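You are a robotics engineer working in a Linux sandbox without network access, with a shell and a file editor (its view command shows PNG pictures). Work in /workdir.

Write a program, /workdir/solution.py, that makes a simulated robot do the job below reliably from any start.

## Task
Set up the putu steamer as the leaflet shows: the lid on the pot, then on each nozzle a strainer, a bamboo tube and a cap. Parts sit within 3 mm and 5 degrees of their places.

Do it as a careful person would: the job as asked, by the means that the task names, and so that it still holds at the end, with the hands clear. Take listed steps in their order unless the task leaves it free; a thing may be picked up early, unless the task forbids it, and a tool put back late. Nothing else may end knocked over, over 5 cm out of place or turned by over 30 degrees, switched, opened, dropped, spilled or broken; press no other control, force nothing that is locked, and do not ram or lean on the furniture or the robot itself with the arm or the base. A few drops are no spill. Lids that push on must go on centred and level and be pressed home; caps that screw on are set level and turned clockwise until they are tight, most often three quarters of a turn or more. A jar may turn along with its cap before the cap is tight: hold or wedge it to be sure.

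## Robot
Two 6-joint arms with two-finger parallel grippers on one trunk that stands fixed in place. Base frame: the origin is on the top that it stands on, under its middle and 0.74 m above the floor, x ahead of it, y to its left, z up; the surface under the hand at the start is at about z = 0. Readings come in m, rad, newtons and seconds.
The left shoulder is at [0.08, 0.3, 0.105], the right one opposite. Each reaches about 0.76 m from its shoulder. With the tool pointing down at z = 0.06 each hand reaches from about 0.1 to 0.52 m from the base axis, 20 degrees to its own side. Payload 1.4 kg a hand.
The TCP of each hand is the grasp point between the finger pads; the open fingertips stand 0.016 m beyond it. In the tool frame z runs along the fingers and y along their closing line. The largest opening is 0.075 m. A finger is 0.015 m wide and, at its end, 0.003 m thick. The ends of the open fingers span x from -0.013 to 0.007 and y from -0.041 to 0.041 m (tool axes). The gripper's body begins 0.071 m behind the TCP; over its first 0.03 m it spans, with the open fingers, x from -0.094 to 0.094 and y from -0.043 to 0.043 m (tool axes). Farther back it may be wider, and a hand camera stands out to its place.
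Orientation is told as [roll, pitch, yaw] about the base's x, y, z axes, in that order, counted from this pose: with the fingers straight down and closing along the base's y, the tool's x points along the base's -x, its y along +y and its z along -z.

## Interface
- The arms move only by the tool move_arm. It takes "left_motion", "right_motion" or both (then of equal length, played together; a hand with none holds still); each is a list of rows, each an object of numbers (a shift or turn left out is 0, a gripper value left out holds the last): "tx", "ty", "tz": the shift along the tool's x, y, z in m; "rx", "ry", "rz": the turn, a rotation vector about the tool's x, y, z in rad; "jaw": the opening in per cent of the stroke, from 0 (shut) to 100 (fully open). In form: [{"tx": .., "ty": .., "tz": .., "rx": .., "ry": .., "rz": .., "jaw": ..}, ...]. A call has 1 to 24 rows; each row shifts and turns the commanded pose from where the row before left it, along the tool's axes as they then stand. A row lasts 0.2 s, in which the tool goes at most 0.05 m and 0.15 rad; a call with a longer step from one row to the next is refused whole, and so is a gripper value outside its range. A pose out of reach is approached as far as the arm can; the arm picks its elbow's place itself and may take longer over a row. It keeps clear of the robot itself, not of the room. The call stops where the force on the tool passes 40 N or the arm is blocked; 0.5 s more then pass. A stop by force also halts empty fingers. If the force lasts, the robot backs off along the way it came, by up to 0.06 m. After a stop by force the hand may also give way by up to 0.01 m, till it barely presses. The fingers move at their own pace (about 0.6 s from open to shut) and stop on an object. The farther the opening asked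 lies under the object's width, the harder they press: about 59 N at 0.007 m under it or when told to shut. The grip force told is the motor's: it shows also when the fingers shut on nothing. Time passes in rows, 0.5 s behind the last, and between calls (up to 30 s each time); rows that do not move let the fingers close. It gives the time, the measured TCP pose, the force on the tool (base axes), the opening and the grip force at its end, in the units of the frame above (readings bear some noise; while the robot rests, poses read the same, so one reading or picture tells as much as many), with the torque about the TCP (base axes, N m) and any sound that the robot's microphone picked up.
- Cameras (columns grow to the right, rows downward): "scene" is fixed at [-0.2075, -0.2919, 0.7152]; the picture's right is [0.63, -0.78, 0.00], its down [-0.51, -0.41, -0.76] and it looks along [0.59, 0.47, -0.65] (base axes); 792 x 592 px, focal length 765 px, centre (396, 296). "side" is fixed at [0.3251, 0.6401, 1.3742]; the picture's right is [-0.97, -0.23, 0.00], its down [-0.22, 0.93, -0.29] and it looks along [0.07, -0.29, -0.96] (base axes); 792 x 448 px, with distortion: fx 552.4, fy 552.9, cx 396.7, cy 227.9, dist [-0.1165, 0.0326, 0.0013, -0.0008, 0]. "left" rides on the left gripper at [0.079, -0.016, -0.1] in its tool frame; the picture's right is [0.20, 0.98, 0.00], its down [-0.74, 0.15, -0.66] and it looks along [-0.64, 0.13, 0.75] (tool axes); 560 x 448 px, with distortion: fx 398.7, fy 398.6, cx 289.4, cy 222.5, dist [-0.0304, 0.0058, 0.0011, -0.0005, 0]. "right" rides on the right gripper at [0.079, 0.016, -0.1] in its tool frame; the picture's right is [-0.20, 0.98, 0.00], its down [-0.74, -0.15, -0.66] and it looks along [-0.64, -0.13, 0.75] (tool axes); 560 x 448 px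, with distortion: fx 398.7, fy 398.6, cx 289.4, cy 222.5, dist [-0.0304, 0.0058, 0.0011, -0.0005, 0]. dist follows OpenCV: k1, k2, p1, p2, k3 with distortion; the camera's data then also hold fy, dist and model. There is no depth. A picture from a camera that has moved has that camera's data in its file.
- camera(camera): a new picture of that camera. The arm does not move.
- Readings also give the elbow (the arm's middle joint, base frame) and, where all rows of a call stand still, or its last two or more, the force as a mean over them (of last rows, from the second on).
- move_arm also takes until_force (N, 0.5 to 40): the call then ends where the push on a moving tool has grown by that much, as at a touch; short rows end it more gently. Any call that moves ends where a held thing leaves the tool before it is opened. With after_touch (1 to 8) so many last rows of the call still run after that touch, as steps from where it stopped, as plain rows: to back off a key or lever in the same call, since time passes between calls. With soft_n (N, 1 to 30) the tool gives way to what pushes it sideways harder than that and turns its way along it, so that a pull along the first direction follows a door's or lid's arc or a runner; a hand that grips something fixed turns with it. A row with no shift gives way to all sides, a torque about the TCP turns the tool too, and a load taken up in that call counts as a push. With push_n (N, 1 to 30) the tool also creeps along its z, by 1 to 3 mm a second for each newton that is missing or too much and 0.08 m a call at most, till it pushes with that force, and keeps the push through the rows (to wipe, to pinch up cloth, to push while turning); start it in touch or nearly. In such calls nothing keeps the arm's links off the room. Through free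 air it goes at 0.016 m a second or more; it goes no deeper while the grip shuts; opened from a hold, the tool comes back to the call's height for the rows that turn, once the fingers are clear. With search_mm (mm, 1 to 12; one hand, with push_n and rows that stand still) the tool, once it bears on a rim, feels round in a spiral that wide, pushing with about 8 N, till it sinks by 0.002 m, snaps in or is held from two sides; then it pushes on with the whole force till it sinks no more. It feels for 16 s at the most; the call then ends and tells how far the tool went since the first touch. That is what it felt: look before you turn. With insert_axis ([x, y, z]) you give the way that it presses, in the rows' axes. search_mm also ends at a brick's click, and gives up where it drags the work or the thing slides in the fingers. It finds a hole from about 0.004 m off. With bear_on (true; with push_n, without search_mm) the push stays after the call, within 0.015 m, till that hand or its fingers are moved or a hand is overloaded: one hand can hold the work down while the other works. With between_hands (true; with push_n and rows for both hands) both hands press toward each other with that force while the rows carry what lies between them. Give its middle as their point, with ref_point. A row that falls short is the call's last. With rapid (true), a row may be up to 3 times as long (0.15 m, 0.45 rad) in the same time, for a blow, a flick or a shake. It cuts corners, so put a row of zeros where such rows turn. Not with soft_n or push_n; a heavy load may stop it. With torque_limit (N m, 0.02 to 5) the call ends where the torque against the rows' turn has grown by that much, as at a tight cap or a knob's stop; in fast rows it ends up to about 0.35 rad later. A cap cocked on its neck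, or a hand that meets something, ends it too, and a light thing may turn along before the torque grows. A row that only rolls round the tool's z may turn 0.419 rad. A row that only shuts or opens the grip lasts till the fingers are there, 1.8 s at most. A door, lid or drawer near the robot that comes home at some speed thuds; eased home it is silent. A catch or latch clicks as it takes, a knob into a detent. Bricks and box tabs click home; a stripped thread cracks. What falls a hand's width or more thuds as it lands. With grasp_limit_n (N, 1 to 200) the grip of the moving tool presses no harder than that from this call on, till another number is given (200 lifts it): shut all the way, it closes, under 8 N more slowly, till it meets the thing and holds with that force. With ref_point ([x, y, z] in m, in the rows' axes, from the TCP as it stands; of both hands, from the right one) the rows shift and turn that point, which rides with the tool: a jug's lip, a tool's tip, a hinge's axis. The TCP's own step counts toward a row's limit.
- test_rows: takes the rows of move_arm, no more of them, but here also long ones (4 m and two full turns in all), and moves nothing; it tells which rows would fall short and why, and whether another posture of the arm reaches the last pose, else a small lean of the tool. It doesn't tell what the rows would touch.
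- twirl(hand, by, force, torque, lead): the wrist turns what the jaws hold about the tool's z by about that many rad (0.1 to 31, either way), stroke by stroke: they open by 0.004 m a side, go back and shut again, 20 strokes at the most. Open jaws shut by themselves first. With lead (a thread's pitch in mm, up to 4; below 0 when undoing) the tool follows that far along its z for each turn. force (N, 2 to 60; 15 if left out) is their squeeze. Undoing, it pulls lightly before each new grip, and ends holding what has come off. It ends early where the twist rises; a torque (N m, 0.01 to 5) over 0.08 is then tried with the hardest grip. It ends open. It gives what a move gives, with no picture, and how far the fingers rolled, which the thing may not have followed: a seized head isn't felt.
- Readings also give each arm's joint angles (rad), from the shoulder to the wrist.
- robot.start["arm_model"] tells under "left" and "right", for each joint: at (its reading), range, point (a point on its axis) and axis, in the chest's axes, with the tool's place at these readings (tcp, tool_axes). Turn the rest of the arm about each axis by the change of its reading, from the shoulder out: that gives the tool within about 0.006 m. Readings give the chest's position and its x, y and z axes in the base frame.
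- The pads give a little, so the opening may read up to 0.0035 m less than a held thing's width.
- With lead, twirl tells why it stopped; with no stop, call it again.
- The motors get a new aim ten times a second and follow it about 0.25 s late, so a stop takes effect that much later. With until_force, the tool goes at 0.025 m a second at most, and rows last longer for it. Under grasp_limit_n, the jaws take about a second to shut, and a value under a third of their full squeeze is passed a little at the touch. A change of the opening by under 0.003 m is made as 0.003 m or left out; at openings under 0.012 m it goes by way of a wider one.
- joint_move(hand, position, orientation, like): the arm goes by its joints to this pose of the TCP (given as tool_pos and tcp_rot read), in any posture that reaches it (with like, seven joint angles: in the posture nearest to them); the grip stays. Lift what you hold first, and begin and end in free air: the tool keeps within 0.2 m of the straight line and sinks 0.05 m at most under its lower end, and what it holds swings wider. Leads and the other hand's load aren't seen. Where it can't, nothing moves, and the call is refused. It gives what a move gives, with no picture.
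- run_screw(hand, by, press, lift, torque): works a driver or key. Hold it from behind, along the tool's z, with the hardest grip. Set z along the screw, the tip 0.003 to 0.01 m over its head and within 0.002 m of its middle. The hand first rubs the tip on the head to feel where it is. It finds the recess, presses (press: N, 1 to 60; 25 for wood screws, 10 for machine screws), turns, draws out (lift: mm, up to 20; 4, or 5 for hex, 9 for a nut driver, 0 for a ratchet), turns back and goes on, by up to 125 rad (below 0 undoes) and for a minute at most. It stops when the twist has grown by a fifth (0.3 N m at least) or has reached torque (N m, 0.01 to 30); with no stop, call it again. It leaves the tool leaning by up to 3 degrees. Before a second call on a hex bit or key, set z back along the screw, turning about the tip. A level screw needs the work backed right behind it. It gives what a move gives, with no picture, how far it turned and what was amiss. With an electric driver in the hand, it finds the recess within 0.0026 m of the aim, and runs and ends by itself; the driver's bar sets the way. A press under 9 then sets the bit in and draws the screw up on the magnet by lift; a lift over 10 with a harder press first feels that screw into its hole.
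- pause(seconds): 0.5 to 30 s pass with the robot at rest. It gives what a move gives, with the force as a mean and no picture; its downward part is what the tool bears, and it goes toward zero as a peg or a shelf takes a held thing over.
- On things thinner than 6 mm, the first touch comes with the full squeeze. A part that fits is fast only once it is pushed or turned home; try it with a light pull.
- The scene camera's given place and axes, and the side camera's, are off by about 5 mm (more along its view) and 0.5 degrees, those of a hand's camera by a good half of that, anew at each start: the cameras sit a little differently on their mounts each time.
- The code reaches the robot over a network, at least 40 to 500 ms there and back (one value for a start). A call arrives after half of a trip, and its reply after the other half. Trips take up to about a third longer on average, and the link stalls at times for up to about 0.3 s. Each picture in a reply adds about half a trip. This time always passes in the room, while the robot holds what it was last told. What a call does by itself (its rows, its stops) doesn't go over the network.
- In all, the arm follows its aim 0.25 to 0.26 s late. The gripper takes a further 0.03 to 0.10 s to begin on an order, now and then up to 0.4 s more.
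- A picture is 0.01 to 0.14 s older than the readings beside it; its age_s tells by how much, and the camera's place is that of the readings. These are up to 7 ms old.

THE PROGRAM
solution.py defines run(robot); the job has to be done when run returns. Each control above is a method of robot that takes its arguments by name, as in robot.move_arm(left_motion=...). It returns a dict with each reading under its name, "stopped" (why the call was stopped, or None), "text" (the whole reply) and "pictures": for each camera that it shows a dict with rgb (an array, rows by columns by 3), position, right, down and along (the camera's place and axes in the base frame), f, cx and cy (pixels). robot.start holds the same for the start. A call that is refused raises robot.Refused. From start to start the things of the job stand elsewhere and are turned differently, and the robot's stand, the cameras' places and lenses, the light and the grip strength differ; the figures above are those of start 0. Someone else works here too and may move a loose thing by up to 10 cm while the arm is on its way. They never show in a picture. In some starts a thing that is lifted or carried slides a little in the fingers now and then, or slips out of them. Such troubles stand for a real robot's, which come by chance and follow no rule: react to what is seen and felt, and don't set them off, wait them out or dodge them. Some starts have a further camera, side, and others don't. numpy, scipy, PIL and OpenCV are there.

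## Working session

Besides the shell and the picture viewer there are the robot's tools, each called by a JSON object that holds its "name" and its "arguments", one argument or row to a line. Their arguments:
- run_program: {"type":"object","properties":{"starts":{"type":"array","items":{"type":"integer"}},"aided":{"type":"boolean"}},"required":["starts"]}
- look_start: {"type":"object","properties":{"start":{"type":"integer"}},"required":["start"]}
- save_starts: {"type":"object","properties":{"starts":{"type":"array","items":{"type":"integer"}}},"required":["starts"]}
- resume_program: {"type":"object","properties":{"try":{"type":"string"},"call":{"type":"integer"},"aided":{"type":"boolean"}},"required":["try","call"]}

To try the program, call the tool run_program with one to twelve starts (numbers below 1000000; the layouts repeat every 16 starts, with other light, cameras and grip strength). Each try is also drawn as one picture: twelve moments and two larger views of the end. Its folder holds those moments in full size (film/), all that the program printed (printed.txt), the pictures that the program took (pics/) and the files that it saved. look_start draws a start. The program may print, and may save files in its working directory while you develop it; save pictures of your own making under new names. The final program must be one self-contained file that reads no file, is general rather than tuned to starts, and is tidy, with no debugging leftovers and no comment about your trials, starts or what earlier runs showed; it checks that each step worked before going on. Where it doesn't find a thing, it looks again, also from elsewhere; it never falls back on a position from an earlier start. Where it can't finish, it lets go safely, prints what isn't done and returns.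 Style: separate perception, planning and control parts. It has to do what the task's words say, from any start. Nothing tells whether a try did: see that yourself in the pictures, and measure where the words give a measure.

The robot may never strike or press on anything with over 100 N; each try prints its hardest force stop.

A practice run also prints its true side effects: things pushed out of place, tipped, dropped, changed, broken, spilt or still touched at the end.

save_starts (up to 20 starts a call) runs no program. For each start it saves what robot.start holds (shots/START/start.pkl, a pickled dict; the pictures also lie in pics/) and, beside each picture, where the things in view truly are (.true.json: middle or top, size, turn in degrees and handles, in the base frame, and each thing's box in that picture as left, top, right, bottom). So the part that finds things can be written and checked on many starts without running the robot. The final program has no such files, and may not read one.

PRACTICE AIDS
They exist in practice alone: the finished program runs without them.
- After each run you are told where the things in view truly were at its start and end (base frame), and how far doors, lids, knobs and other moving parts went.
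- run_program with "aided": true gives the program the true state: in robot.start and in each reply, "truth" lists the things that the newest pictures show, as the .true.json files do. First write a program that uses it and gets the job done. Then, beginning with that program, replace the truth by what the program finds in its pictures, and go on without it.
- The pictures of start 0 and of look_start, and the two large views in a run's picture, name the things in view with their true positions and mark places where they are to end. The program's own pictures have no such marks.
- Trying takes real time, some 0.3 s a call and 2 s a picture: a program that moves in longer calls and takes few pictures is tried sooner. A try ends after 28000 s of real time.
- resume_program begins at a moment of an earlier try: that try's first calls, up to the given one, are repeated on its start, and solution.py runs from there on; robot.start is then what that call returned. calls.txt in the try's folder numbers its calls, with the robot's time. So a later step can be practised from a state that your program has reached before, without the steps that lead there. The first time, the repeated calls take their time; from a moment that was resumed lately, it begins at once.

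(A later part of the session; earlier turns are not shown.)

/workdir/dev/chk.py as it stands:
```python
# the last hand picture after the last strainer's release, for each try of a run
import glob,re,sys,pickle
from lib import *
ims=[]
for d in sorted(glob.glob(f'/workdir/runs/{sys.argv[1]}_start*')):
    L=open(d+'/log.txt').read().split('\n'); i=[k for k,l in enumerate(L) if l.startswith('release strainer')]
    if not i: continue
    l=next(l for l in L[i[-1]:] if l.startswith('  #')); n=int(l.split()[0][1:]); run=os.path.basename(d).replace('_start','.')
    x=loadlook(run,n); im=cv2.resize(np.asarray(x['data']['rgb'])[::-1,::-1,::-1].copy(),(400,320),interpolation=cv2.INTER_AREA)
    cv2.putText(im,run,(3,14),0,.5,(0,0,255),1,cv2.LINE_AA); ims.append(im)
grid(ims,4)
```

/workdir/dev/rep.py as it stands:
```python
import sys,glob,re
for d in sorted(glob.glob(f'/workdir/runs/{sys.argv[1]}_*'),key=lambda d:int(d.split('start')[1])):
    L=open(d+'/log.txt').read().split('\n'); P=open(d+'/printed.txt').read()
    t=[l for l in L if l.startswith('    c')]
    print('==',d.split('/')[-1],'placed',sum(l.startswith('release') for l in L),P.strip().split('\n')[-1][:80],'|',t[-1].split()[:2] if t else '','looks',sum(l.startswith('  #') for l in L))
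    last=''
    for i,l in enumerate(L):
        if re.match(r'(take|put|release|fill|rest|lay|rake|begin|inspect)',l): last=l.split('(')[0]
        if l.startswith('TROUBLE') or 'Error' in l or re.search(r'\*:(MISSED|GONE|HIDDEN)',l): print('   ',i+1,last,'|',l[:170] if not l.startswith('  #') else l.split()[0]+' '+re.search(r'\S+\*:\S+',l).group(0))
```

{"name": "run_program", "arguments": {
  "starts": [138,141,142,143,144,146,147,148,149,150,151,152]
}}

```text
start 138: the program ran to its end; ended at 572 s after 339 calls; force stops 0; side effects: none; picture: runs/026_start138/film.png
truly, at the start (base frame, m): putu pot middle [0.394, 0.001, 0.038], turned 179.0 degrees; nozzle lid middle [0.664, -0.042, 0.019], turned 174.0 degrees; brass strainer middle [0.201, -0.08, 0.007], turned 50.0 degrees; bamboo tube middle [0.189, -0.174, 0.04], turned 168.0 degrees; wooden cap middle [0.327, 0.201, 0.015], turned 47.0 degrees; brass strainer middle [0.634, 0.126, 0.007], turned -12.0 degrees; bamboo tube middle [0.125, -0.003, 0.04], turned 143.0 degrees; wooden cap middle [0.417, -0.158, 0.015], turned 142.0 degrees; brass strainer middle [0.506, 0.143, 0.007], turned 107.0 degrees; bamboo tube middle [0.186, 0.172, 0.04], turned 3.0 degrees; wooden cap middle [0.219, -0.001, 0.015], turned 1.0 degrees; steamer leaflet middle [0.444, -0.347, 0.133], turned -172.0 degrees
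truly, at the end (base frame, m): putu pot middle [0.394, 0.0, 0.038], turned 179.0 degrees; nozzle lid middle [0.393, 0.0, 0.086], turned 175.0 degrees; bamboo tube middle [0.45, 0.026, 0.118], turned -155.0 degrees; wooden cap middle [0.45, 0.026, 0.165], turned 22.0 degrees; bamboo tube middle [0.388, -0.062, 0.118], turned 178.0 degrees; wooden cap middle [0.343, 0.035, 0.165], turned 96.0 degrees; bamboo tube middle [0.343, 0.036, 0.118], turned -32.0 degrees; wooden cap middle [0.389, -0.062, 0.165], turned 13.0 degrees; steamer leaflet middle [0.444, -0.347, 0.133], turned -172.0 degrees
The steamer is set up.

start 141: the program ran to its end; ended at 504 s after 315 calls; force stops 0; side effects: none; picture: runs/026_start141/film.png
truly, at the start (base frame, m): putu pot middle [0.387, 0.159, 0.038], turned -52.0 degrees; nozzle lid middle [0.564, 0.339, 0.019], turned -147.0 degrees; brass strainer middle [0.371, 0.372, 0.007], turned 148.0 degrees; bamboo tube middle [0.3, 0.394, 0.04], turned 114.0 degrees; wooden cap middle [0.208, 0.033, 0.015], turned 138.0 degrees; brass strainer middle [0.517, 0.583, 0.007], turned 75.0 degrees; bamboo tube middle [0.15, 0.075, 0.04], turned -42.0 degrees; wooden cap middle [0.193, 0.251, 0.015], turned 59.0 degrees; brass strainer middle [0.414, 0.466, 0.007], turned 32.0 degrees; bamboo tube middle [0.106, 0.128, 0.04], turned -21.0 degrees; wooden cap middle [0.266, -0.039, 0.015], turned 60.0 degrees; steamer leaflet middle [0.609, -0.018, 0.133], turned -144.0 degrees
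truly, at the end (base frame, m): putu pot middle [0.387, 0.159, 0.038], turned -52.0 degrees; nozzle lid middle [0.387, 0.159, 0.086], turned -173.0 degrees; bamboo tube middle [0.437, 0.196, 0.118], turned 79.0 degrees; wooden cap middle [0.437, 0.196, 0.165], turned -174.0 degrees; bamboo tube middle [0.394, 0.097, 0.118], turned -18.0 degrees; wooden cap middle [0.331, 0.184, 0.165], turned -13.0 degrees; bamboo tube middle [0.33, 0.184, 0.118], turned -9.0 degrees; wooden cap middle [0.395, 0.098, 0.165], turned 97.0 degrees
The steamer is set up.

start 142: the program ran to its end; ended at 586 s after 322 calls; force stops 0; side effects: none; picture: runs/026_start142/film.png
truly, at the start (base frame, m): putu pot middle [0.379, 0.192, 0.038], turned -33.0 degrees; nozzle lid middle [0.712, 0.355, 0.019], turned -131.0 degrees; brass strainer middle [0.496, 0.412, 0.007], turned 81.0 degrees; bamboo tube middle [0.176, -0.142, 0.04], turned 110.0 degrees; wooden cap middle [0.246, -0.015, 0.015], turned -14.0 degrees; brass strainer middle [0.572, 0.151, 0.007], turned -82.0 degrees; bamboo tube middle [0.389, -0.037, 0.04], turned -82.0 degrees; wooden cap middle [0.114, 0.063, 0.015], turned -71.0 degrees; brass strainer middle [0.446, 0.49, 0.007], turned 33.0 degrees; bamboo tube middle [0.505, 0.072, 0.04], turned 134.0 degrees; wooden cap middle [0.306, -0.113, 0.015], turned 176.0 degrees; steamer leaflet middle [0.588, -0.082, 0.133], turned -134.0 degrees
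truly, at the end (base frame, m): putu pot middle [0.379, 0.192, 0.038], turned -33.0 degrees; nozzle lid middle [0.378, 0.191, 0.086], turned -162.0 degrees; bamboo tube middle [0.318, 0.204, 0.118], turned 153.0 degrees; wooden cap middle [0.397, 0.131, 0.165], turned 22.0 degrees; bamboo tube middle [0.397, 0.132, 0.118], turned -59.0 degrees; wooden cap middle [0.319, 0.204, 0.165], turned -36.0 degrees; bamboo tube middle [0.42, 0.236, 0.118], turned 122.0 degrees; wooden cap middle [0.421, 0.236, 0.165], turned -137.0 degrees; steamer leaflet middle [0.588, -0.082, 0.133], turned -134.0 degrees
Setback: the strainer isn't where it was
The steamer is set up.

start 143: the program ran to its end; ended at 494 s after 301 calls; force stops 0; side effects: none; picture: runs/026_start143/film.png
truly, at the start (base frame, m): putu pot middle [0.287, 0.344, 0.038], turned -141.0 degrees; nozzle lid middle [0.662, 0.433, 0.019], turned -130.0 degrees; brass strainer middle [0.33, 0.582, 0.007], turned 103.0 degrees; bamboo tube middle [0.57, 0.269, 0.04], turned 170.0 degrees; wooden cap middle [0.397, 0.49, 0.015], turned 61.0 degrees; brass strainer middle [0.474, 0.403, 0.007], turned 27.0 degrees; bamboo tube middle [0.348, 0.172, 0.04], turned -165.0 degrees; wooden cap middle [0.136, 0.04, 0.015], turned -44.0 degrees; brass strainer middle [0.425, 0.617, 0.007], turned 174.0 degrees; bamboo tube middle [0.283, -0.046, 0.04], turned -176.0 degrees; wooden cap middle [0.149, 0.189, 0.015], turned 113.0 degrees; steamer leaflet middle [0.644, 0.031, 0.133], turned -130.0 degrees
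truly, at the end (base frame, m): putu pot middle [0.287, 0.344, 0.038], turned -141.0 degrees; nozzle lid middle [0.288, 0.343, 0.086], turned -163.0 degrees; bamboo tube middle [0.306, 0.284, 0.118], turned 169.0 degrees; wooden cap middle [0.306, 0.284, 0.165], turned 73.0 degrees; bamboo tube middle [0.33, 0.389, 0.118], turned -117.0 degrees; wooden cap middle [0.331, 0.39, 0.165], turned 52.0 degrees; bamboo tube middle [0.227, 0.358, 0.118], turned -92.0 degrees; wooden cap middle [0.227, 0.359, 0.165], turned -115.0 degrees
The steamer is set up.

start 144: the program ran to its end; ended at 526 s after 302 calls; force stops 0; side effects: none; picture: runs/026_start144/film.png
truly, at the start (base frame, m): putu pot middle [0.366, 0.125, 0.038], turned -50.0 degrees; nozzle lid middle [0.602, 0.298, 0.019], turned -137.0 degrees; brass strainer middle [0.419, 0.329, 0.007], turned -87.0 degrees; bamboo tube middle [0.281, 0.294, 0.04], turned 68.0 degrees; wooden cap middle [0.199, 0.242, 0.015], turned 131.0 degrees; brass strainer middle [0.443, 0.421, 0.007], turned 110.0 degrees; bamboo tube middle [0.457, -0.025, 0.04], turned 98.0 degrees; wooden cap middle [0.352, -0.198, 0.015], turned 115.0 degrees; brass strainer middle [0.547, 0.448, 0.007], turned 150.0 degrees; bamboo tube middle [0.171, -0.041, 0.04], turned -98.0 degrees; wooden cap middle [0.237, -0.108, 0.015], turned -82.0 degrees; steamer leaflet middle [0.647, -0.081, 0.133], turned -139.0 degrees
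truly, at the end (base frame, m): putu pot middle [0.366, 0.125, 0.038], turned -50.0 degrees; nozzle lid middle [0.365, 0.126, 0.086], turned -175.0 degrees; bamboo tube middle [0.416, 0.162, 0.118], turned 32.0 degrees; wooden cap middle [0.309, 0.151, 0.165], turned 36.0 degrees; bamboo tube middle [0.309, 0.152, 0.118], turned 86.0 degrees; wooden cap middle [0.416, 0.163, 0.165], turned 150.0 degrees; bamboo tube middle [0.372, 0.064, 0.118], turned -61.0 degrees; wooden cap middle [0.373, 0.064, 0.165], turned -46.0 degrees
The steamer is set up.

start 146: the program ran to its end; ended at 505 s after 283 calls; force stops 0; side effects: none; picture: runs/026_start146/film.png
truly, at the start (base frame, m): putu pot middle [0.409, 0.199, 0.038], turned -135.0 degrees; nozzle lid middle [0.665, 0.38, 0.019], turned -127.0 degrees; brass strainer middle [0.276, 0.343, 0.007], turned 125.0 degrees; bamboo tube middle [0.312, 0.026, 0.04], turned -7.0 degrees; wooden cap middle [0.153, 0.175, 0.015], turned 106.0 degrees; brass strainer middle [0.502, 0.322, 0.007], turned 18.0 degrees; bamboo tube middle [0.23, 0.067, 0.04], turned 85.0 degrees; wooden cap middle [0.459, -0.136, 0.015], turned 66.0 degrees; brass strainer middle [0.587, 0.549, 0.007], turned -55.0 degrees; bamboo tube middle [0.408, -0.017, 0.04], turned 172.0 degrees; wooden cap middle [0.271, 0.134, 0.015], turned -42.0 degrees; steamer leaflet middle [0.694, 0.04, 0.133], turned -132.0 degrees
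truly, at the end (base frame, m): putu pot middle [0.409, 0.199, 0.038], turned -135.0 degrees; nozzle lid middle [0.408, 0.199, 0.086], turned -150.0 degrees; bamboo tube middle [0.439, 0.145, 0.118], turned 16.0 degrees; wooden cap middle [0.347, 0.2, 0.165], turned -158.0 degrees; bamboo tube middle [0.346, 0.2, 0.118], turned 121.0 degrees; wooden cap middle [0.441, 0.253, 0.165], turned 101.0 degrees; bamboo tube middle [0.44, 0.253, 0.118], turned -151.0 degrees; wooden cap middle [0.44, 0.145, 0.165], turned -79.0 degrees
The steamer is set up.

start 147: the program ran to its end; ended at 579 s after 356 calls; force stops 0; side effects: none; picture: runs/026_start147/film.png
truly, at the start (base frame, m): putu pot middle [0.456, 0.286, 0.038], turned -124.0 degrees; nozzle lid middle [0.676, 0.427, 0.019], turned 134.0 degrees; brass strainer middle [0.604, 0.576, 0.007], turned 160.0 degrees; bamboo tube middle [0.372, 0.034, 0.04], turned 117.0 degrees; wooden cap middle [0.253, 0.118, 0.015], turned -5.0 degrees; brass strainer middle [0.499, 0.484, 0.007], turned -155.0 degrees; bamboo tube middle [0.104, 0.094, 0.04], turned 127.0 degrees; wooden cap middle [0.151, 0.18, 0.015], turned -128.0 degrees; brass strainer middle [0.573, 0.655, 0.007], turned -36.0 degrees; bamboo tube middle [0.302, 0.205, 0.04], turned -167.0 degrees; wooden cap middle [0.292, -0.041, 0.015], turned 147.0 degrees; steamer leaflet middle [0.659, 0.032, 0.133], turned -134.0 degrees
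truly, at the end (base frame, m): putu pot middle [0.458, 0.285, 0.038], turned -124.0 degrees; nozzle lid middle [0.458, 0.283, 0.086], turned 137.0 degrees; bamboo tube middle [0.519, 0.27, 0.118], turned 153.0 degrees; wooden cap middle [0.441, 0.343, 0.165], turned 44.0 degrees; bamboo tube middle [0.416, 0.238, 0.118], turned 176.0 degrees; wooden cap middle [0.416, 0.239, 0.165], turned -8.0 degrees; bamboo tube middle [0.44, 0.342, 0.118], turned -131.0 degrees; wooden cap middle [0.52, 0.27, 0.165], turned -166.0 degrees
The steamer is set up.

start 148: the program ran to its end; ended at 487 s after 289 calls; force stops 0; side effects: none; picture: runs/026_start148/film.png
truly, at the start (base frame, m): putu pot middle [0.356, 0.316, 0.038], turned 141.0 degrees; nozzle lid middle [0.643, 0.386, 0.019], turned -57.0 degrees; brass strainer middle [0.455, 0.097, 0.007], turned 109.0 degrees; bamboo tube middle [0.347, -0.112, 0.04], turned -170.0 degrees; wooden cap middle [0.269, 0.09, 0.015], turned 109.0 degrees; brass strainer middle [0.536, 0.154, 0.007], turned 155.0 degrees; bamboo tube middle [0.48, 0.197, 0.04], turned -48.0 degrees; wooden cap middle [0.344, 0.048, 0.015], turned -138.0 degrees; brass strainer middle [0.439, 0.47, 0.007], turned 120.0 degrees; bamboo tube middle [0.121, 0.082, 0.04], turned -64.0 degrees; wooden cap middle [0.248, -0.008, 0.015], turned -133.0 degrees; steamer leaflet middle [0.673, 0.044, 0.133], turned -137.0 degrees
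truly, at the end (base frame, m): putu pot middle [0.356, 0.316, 0.038], turned 141.0 degrees; nozzle lid middle [0.356, 0.315, 0.086], turned -67.0 degrees; bamboo tube middle [0.348, 0.253, 0.118], turned -139.0 degrees; wooden cap middle [0.348, 0.253, 0.165], turned 145.0 degrees; bamboo tube middle [0.413, 0.339, 0.118], turned -25.0 degrees; wooden cap middle [0.307, 0.352, 0.165], turned -90.0 degrees; bamboo tube middle [0.306, 0.352, 0.118], turned 8.0 degrees; wooden cap middle [0.414, 0.339, 0.165], turned -62.0 degrees
The steamer is set up.

start 149: the program ran to its end; ended at 671 s after 352 calls; force stops 0; side effects: none; picture: runs/026_start149/film.png
truly, at the start (base frame, m): putu pot middle [0.351, 0.244, 0.038], turned -132.0 degrees; nozzle lid middle [0.612, 0.324, 0.019], turned -134.0 degrees; brass strainer middle [0.226, 0.143, 0.007], turned 107.0 degrees; bamboo tube middle [0.385, -0.032, 0.04], turned -141.0 degrees; wooden cap middle [0.207, -0.127, 0.015], turned -19.0 degrees; brass strainer middle [0.437, 0.454, 0.007], turned 78.0 degrees; bamboo tube middle [0.234, 0.007, 0.04], turned 134.0 degrees; wooden cap middle [0.16, 0.27, 0.015], turned -89.0 degrees; brass strainer middle [0.498, 0.512, 0.007], turned 160.0 degrees; bamboo tube middle [0.513, 0.106, 0.04], turned -158.0 degrees; wooden cap middle [0.128, 0.027, 0.015], turned 154.0 degrees; steamer leaflet middle [0.576, -0.097, 0.133], turned -146.0 degrees
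truly, at the end (base frame, m): putu pot middle [0.351, 0.244, 0.038], turned -132.0 degrees; nozzle lid middle [0.35, 0.244, 0.086], turned -138.0 degrees; bamboo tube middle [0.29, 0.232, 0.118], turned -109.0 degrees; wooden cap middle [0.392, 0.198, 0.165], turned 42.0 degrees; bamboo tube middle [0.369, 0.303, 0.118], turned -166.0 degrees; wooden cap middle [0.291, 0.232, 0.165], turned 80.0 degrees; bamboo tube middle [0.392, 0.198, 0.118], turned -147.0 degrees; wooden cap middle [0.369, 0.303, 0.165], turned -134.0 degrees; steamer leaflet middle [0.576, -0.097, 0.133], turned -146.0 degrees
Setback: stopped in row 9 (left hand): the held thing left the tool; the commanded pose is now the measured one
Setback: the lid isn't where it was
The steamer is set up.

start 150: the program ran to its end; ended at 618 s after 318 calls; force stops 0; side effects: none; picture: runs/026_start150/film.png
truly, at the start (base frame, m): putu pot middle [0.351, 0.329, 0.038], turned 133.0 degrees; nozzle lid middle [0.683, 0.403, 0.019], turned -136.0 degrees; brass strainer middle [0.536, 0.597, 0.007], turned 159.0 degrees; bamboo tube middle [0.212, -0.048, 0.04], turned 40.0 degrees; wooden cap middle [0.407, 0.157, 0.015], turned -160.0 degrees; brass strainer middle [0.48, 0.429, 0.007], turned -16.0 degrees; bamboo tube middle [0.289, 0.047, 0.04], turned -75.0 degrees; wooden cap middle [0.162, 0.362, 0.015], turned 64.0 degrees; brass strainer middle [0.429, 0.548, 0.007], turned 39.0 degrees; bamboo tube middle [0.207, 0.134, 0.04], turned -92.0 degrees; wooden cap middle [0.055, 0.098, 0.015], turned -156.0 degrees; steamer leaflet middle [0.553, 0.022, 0.133], turned -123.0 degrees
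truly, at the end (base frame, m): putu pot middle [0.351, 0.329, 0.038], turned 133.0 degrees; nozzle lid middle [0.351, 0.329, 0.086], turned -150.0 degrees; bamboo tube middle [0.382, 0.276, 0.118], turned 109.0 degrees; wooden cap middle [0.381, 0.384, 0.165], turned -124.0 degrees; bamboo tube middle [0.382, 0.383, 0.118], turned -26.0 degrees; wooden cap middle [0.29, 0.328, 0.165], turned 27.0 degrees; bamboo tube middle [0.289, 0.328, 0.118], turned -40.0 degrees; wooden cap middle [0.383, 0.276, 0.165], turned -24.0 degrees; steamer leaflet middle [0.553, 0.022, 0.133], turned -123.0 degrees
Setback: the tube isn't where it was
The steamer is set up.

start 151: the program ran to its end; ended at 506 s after 320 calls; force stops 0; side effects: none; picture: runs/026_start151/film.png
truly, at the start (base frame, m): putu pot middle [0.376, 0.306, 0.038], turned -41.0 degrees; nozzle lid middle [0.691, 0.378, 0.019], turned -131.0 degrees; brass strainer middle [0.485, 0.571, 0.007], turned 39.0 degrees; bamboo tube middle [0.235, -0.11, 0.04], turned -126.0 degrees; wooden cap middle [0.354, 0.077, 0.015], turned 167.0 degrees; brass strainer middle [0.575, 0.17, 0.007], turned 168.0 degrees; bamboo tube middle [0.208, 0.171, 0.04], turned -113.0 degrees; wooden cap middle [0.437, -0.029, 0.015], turned 28.0 degrees; brass strainer middle [0.465, 0.466, 0.007], turned -143.0 degrees; bamboo tube middle [0.452, 0.133, 0.04], turned 143.0 degrees; wooden cap middle [0.344, -0.072, 0.015], turned -148.0 degrees; steamer leaflet middle [0.646, -0.059, 0.133], turned -139.0 degrees
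truly, at the end (base frame, m): putu pot middle [0.376, 0.306, 0.038], turned -41.0 degrees; nozzle lid middle [0.375, 0.305, 0.086], turned -138.0 degrees; bamboo tube middle [0.394, 0.365, 0.118], turned -54.0 degrees; wooden cap middle [0.417, 0.259, 0.165], turned -168.0 degrees; bamboo tube middle [0.315, 0.292, 0.118], turned -101.0 degrees; wooden cap middle [0.316, 0.291, 0.165], turned 64.0 degrees; bamboo tube middle [0.416, 0.259, 0.118], turned 155.0 degrees; wooden cap middle [0.395, 0.365, 0.165], turned -88.0 degrees
The steamer is set up.

start 152: the program ran to its end; ended at 532 s after 320 calls; force stops 0; side effects: none; picture: runs/026_start152/film.png
truly, at the start (base frame, m): putu pot middle [0.389, 0.238, 0.038], turned 46.0 degrees; nozzle lid middle [0.646, 0.315, 0.019], turned -128.0 degrees; brass strainer middle [0.265, 0.098, 0.007], turned 18.0 degrees; bamboo tube middle [0.179, 0.024, 0.04], turned 54.0 degrees; wooden cap middle [0.257, -0.025, 0.015], turned 170.0 degrees; brass strainer middle [0.424, 0.442, 0.007], turned -101.0 degrees; bamboo tube middle [0.534, 0.146, 0.04], turned 22.0 degrees; wooden cap middle [0.411, -0.058, 0.015], turned -26.0 degrees; brass strainer middle [0.47, 0.372, 0.007], turned -148.0 degrees; bamboo tube middle [0.063, 0.085, 0.04], turned -127.0 degrees; wooden cap middle [0.43, 0.051, 0.015], turned 170.0 degrees; steamer leaflet middle [0.683, -0.032, 0.133], turned -135.0 degrees
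truly, at the end (base frame, m): putu pot middle [0.389, 0.238, 0.038], turned 46.0 degrees; nozzle lid middle [0.388, 0.237, 0.086], turned -126.0 degrees; bamboo tube middle [0.395, 0.299, 0.118], turned 108.0 degrees; wooden cap middle [0.439, 0.2, 0.165], turned -143.0 degrees; bamboo tube middle [0.438, 0.2, 0.118], turned 26.0 degrees; wooden cap middle [0.333, 0.212, 0.165], turned 10.0 degrees; bamboo tube middle [0.332, 0.212, 0.118], turned -19.0 degrees; wooden cap middle [0.396, 0.299, 0.165], turned -152.0 degrees
Setback: the planned grip on the lid doesn't fit any more
Setback: the strainer isn't where it was
The steamer is set up.
```

```bash
cd /workdir/dev; python rep.py 026 2>&1 | tail -60; awk 'length>120' src/*.py | head; wc -l src/*.py
```

```text
== 026_start138 placed 10 The steamer is set up. | ['c337', '571s'] looks 139
== 026_start141 placed 10 The steamer is set up. | ['c313', '504s'] looks 117
== 026_start142 placed 10 The steamer is set up. | ['c320', '584s'] looks 132
    143 take strainer[0.577 0.149 0.000]  | TROUBLE the strainer isn't where it was
== 026_start143 placed 10 The steamer is set up. | ['c299', '494s'] looks 118
== 026_start144 placed 10 The steamer is set up. | ['c300', '525s'] looks 118
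== 026_start146 placed 10 The steamer is set up. | ['c281', '504s'] looks 115
== 026_start147 placed 10 The steamer is set up. | ['c354', '578s'] looks 144
== 026_start148 placed 10 The steamer is set up. | ['c287', '487s'] looks 115
== 026_start149 placed 10 The steamer is set up. | ['c350', '670s'] looks 143
    50 put lid[0.604 0.327 0.027] seatNone  | TROUBLE stopped in row 9 (left hand): the held thing left the tool; the commanded pose is now the measured one
    69 take lid[0.564 0.308 -0.000]  | TROUBLE the lid isn't where it was
== 026_start150 placed 10 The steamer is set up. | ['c316', '617s'] looks 130
    206 take tube[0.282 0.048 0.000]  | TROUBLE the tube isn't where it was
== 026_start151 placed 10 The steamer is set up. | ['c318', '505s'] looks 123
== 026_start152 placed 10 The steamer is set up. | ['c318', '531s'] looks 131
    34 take lid[0.639 0.316 -0.000]  | TROUBLE the planned grip on the lid doesn't fit any more
    94 take strainer[0.418 0.439 0.001]  | TROUBLE the strainer isn't where it was
   127 src/a_head.py
   206 src/b_parts.py
   135 src/c_arm.py
   244 src/d_track.py
   310 src/f_world.py
   372 src/g_view.py
   117 src/g_wsight.py
   418 src/h_plan.py
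   142 src/h_plan2.py
   141 src/i_hand.py
   244 src/i_hand2.py
   150 src/j_job.py
  2606 total
```

```bash
cd /workdir/dev; python chk.py 026 2>&1 | tail -5; cat build.sh
```

```text
#!/bin/bash
cd /workdir/dev
cat src/*.py > ../solution.py
[ "$1" = final ] || { cat hook.py >> ../solution.py; sed -i 's/if miss @ weight @ miss > gate:/if setattr(self,"surprise",miss@weight@miss) or self.surprise>gate:/' ../solution.py; }
for a in "$@"; do
[ "$a" = noside ] && sed -i "s/^_NOSIDE=False/_NOSIDE=True/" ../solution.py
[[ "$a" == drop=* ]] && sed -i "s/^_DROP={}/_DROP=dict(${a#drop=})/" ../solution.py
[[ "$a" == shove=* ]] && sed -i "s/^_SHOVE=0/_SHOVE=${a#shove=}/" ../solution.py
[[ "$a" == corrupt=* ]] && sed -i "s/^_CORRUPT=0/_CORRUPT=${a#corrupt=}/" ../solution.py
done
python -c "import ast;ast.parse(open('../solution.py').read())"
```

View /workdir/v/a.png

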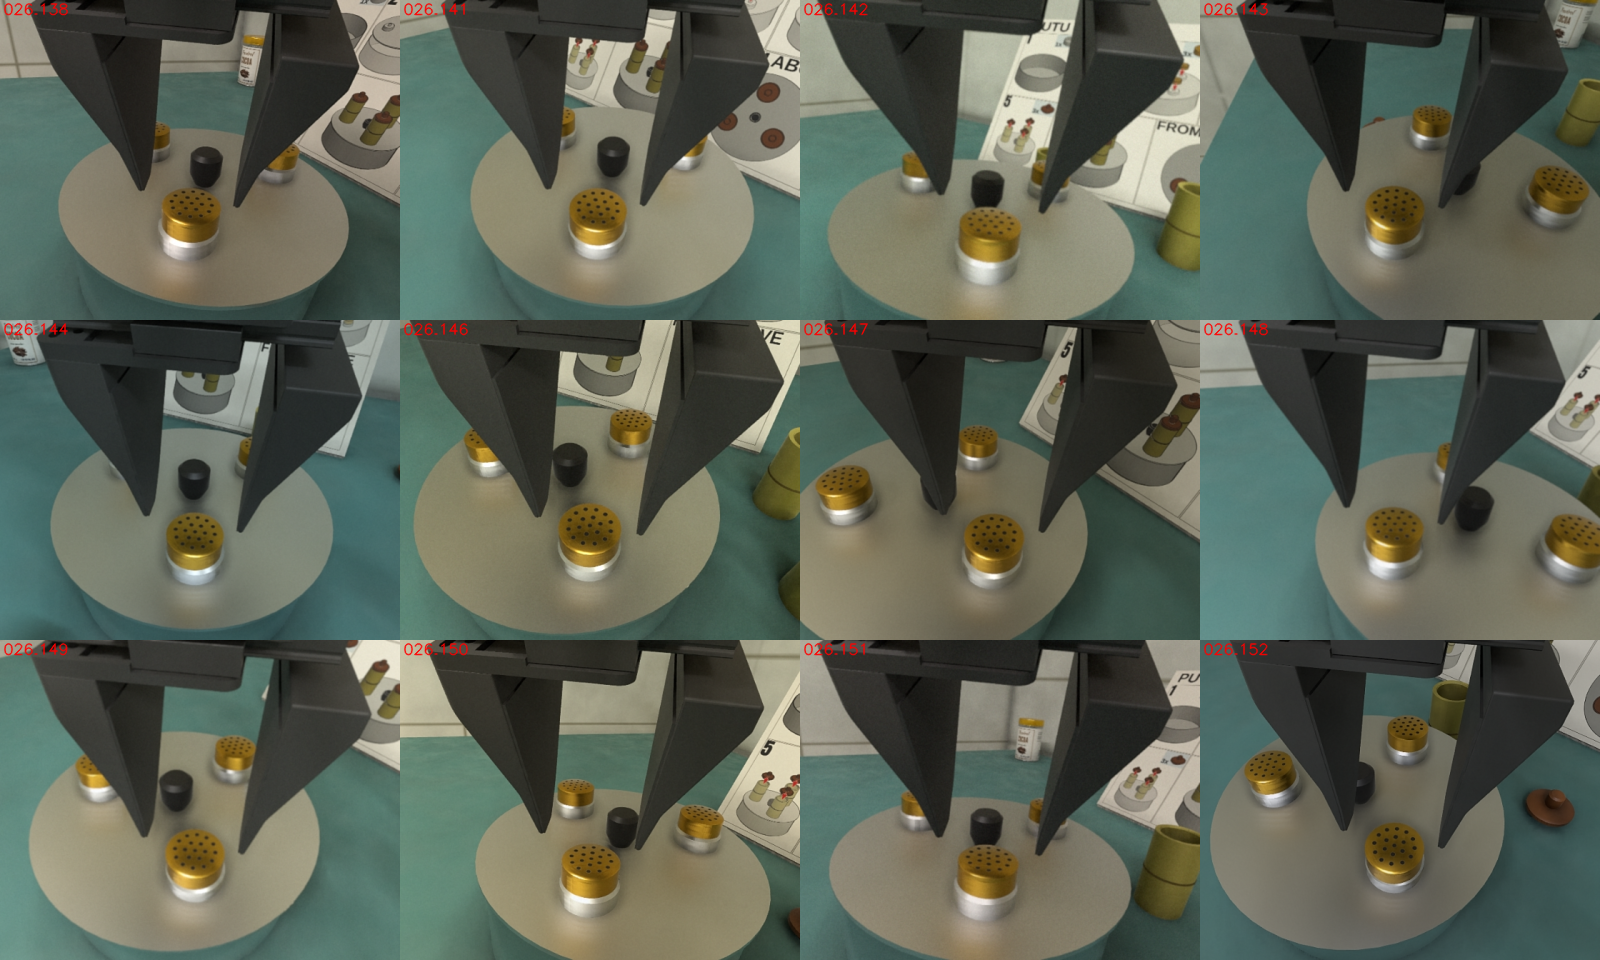

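```bash
cd /workdir/dev; ./build.sh final; wc -l ../solution.py; grep -n -i -E "hook|debug|open\(|pickle|truth|start[0-9]|trial|earlier|TODO|print\(" ../solution.py; sed -n 1,60p ../solution.py
```

```text
2606 ../solution.py
207:    hooks: (x, y, radius, height) of the rims at which a fingertip can move it along.
211:                 waist=None, steepest=90, falls=(), hooks=()):
220:        self.hooks = MM * np.array(hooks, float).reshape(-1, 4)
313:           patch=(10, 11), mass=0.45, handle=Handle(15, 24, 22), hooks=[(x, y, 4.9, 30) for x, y in NOZZLES])
318:                hooks=[(0, 0, 16, 12)])
322:            hooks=[(0, 0, 23, 16)])
328:           falls=(134, 180), hooks=[(0, 0, 23.5, 12)])
1790:        hook, heading, tilt, sway, roll = (values.ravel() for values in np.meshgrid(
1791:            np.arange(len(part.hooks)), DEG * np.arange(0, 360, 10), DEG * np.arange(-54, 55, 6),
1795:        rims = carry(standing(thing.position, yaw_of(frame)), part.hooks[:, [0, 1, 3]])[hook]
1796:        reach, slack, up = part.hooks[hook, 2], np.zeros(len(hook)), np.array([0, 0, 1])
2489:                print("Setback:", trouble)
2606:    print("Not in place: " + ", ".join(lacking) + "." if lacking else "The steamer is set up.")
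"""Sets up a putu steamer: the lid on the pot, then a strainer, a tube and a cap on each nozzle.

Parts of this file: geometry, models of the parts and the arm, perception, planning, control, the job.
Lengths are in metres, angles in radians; a pose is a 4 x 4 matrix.
"""
import collections
import contextlib
import functools
import itertools

import cv2
import numpy as np
from scipy.sparse.csgraph import dijkstra
from scipy.spatial import ConvexHull
from scipy.spatial.distance import cdist
from scipy.spatial.transform import Rotation

MM = 0.001
DEG = np.pi / 180


# ======================================================================================================
# Geometry
# ======================================================================================================

def skew(v):
    """Cross-product matrices of one or many vectors."""
    v = np.asarray(v, float)
    m = np.zeros(v.shape + (3,))
    m[..., 2, 1], m[..., 0, 2], m[..., 1, 0] = v[..., 0], v[..., 1], v[..., 2]
    return m - np.swapaxes(m, -1, -2)


def turn(vector):
    """Rotation matrices of one or many rotation vectors."""
    k = skew(vector)
    angle = np.linalg.norm(vector, axis=-1)[..., None, None] + 1e-12
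    return np.eye(3) + np.sin(angle) / angle * k + (1 - np.cos(angle)) / angle ** 2 * (k @ k)


def turn_about(axis, angle):
    """Rotation matrices about a coordinate axis (0, 1 or 2) for one or many angles."""
    return turn(np.asarray(angle, float)[..., None] * np.eye(3)[axis])


def pose(position=(0, 0, 0), rotation=np.eye(3)):
    position, rotation = np.asarray(position, float), np.asarray(rotation, float)
    result = np.zeros(np.broadcast_shapes(position.shape[:-1], rotation.shape[:-2]) + (4, 4))
    result[..., :3, :3], result[..., :3, 3], result[..., 3, 3] = rotation, position, 1
    return result


def inverse(frame):
    return np.linalg.inv(frame)


def carry(frame, points):
    """Points given in one or many frames, in the frames' parent."""
    origin = frame[..., :3, 3] if np.ndim(points) == 1 else frame[..., None, :3, 3]
    return np.asarray(points, float) @ np.swapaxes(frame[..., :3, :3], -1, -2) + origin
```

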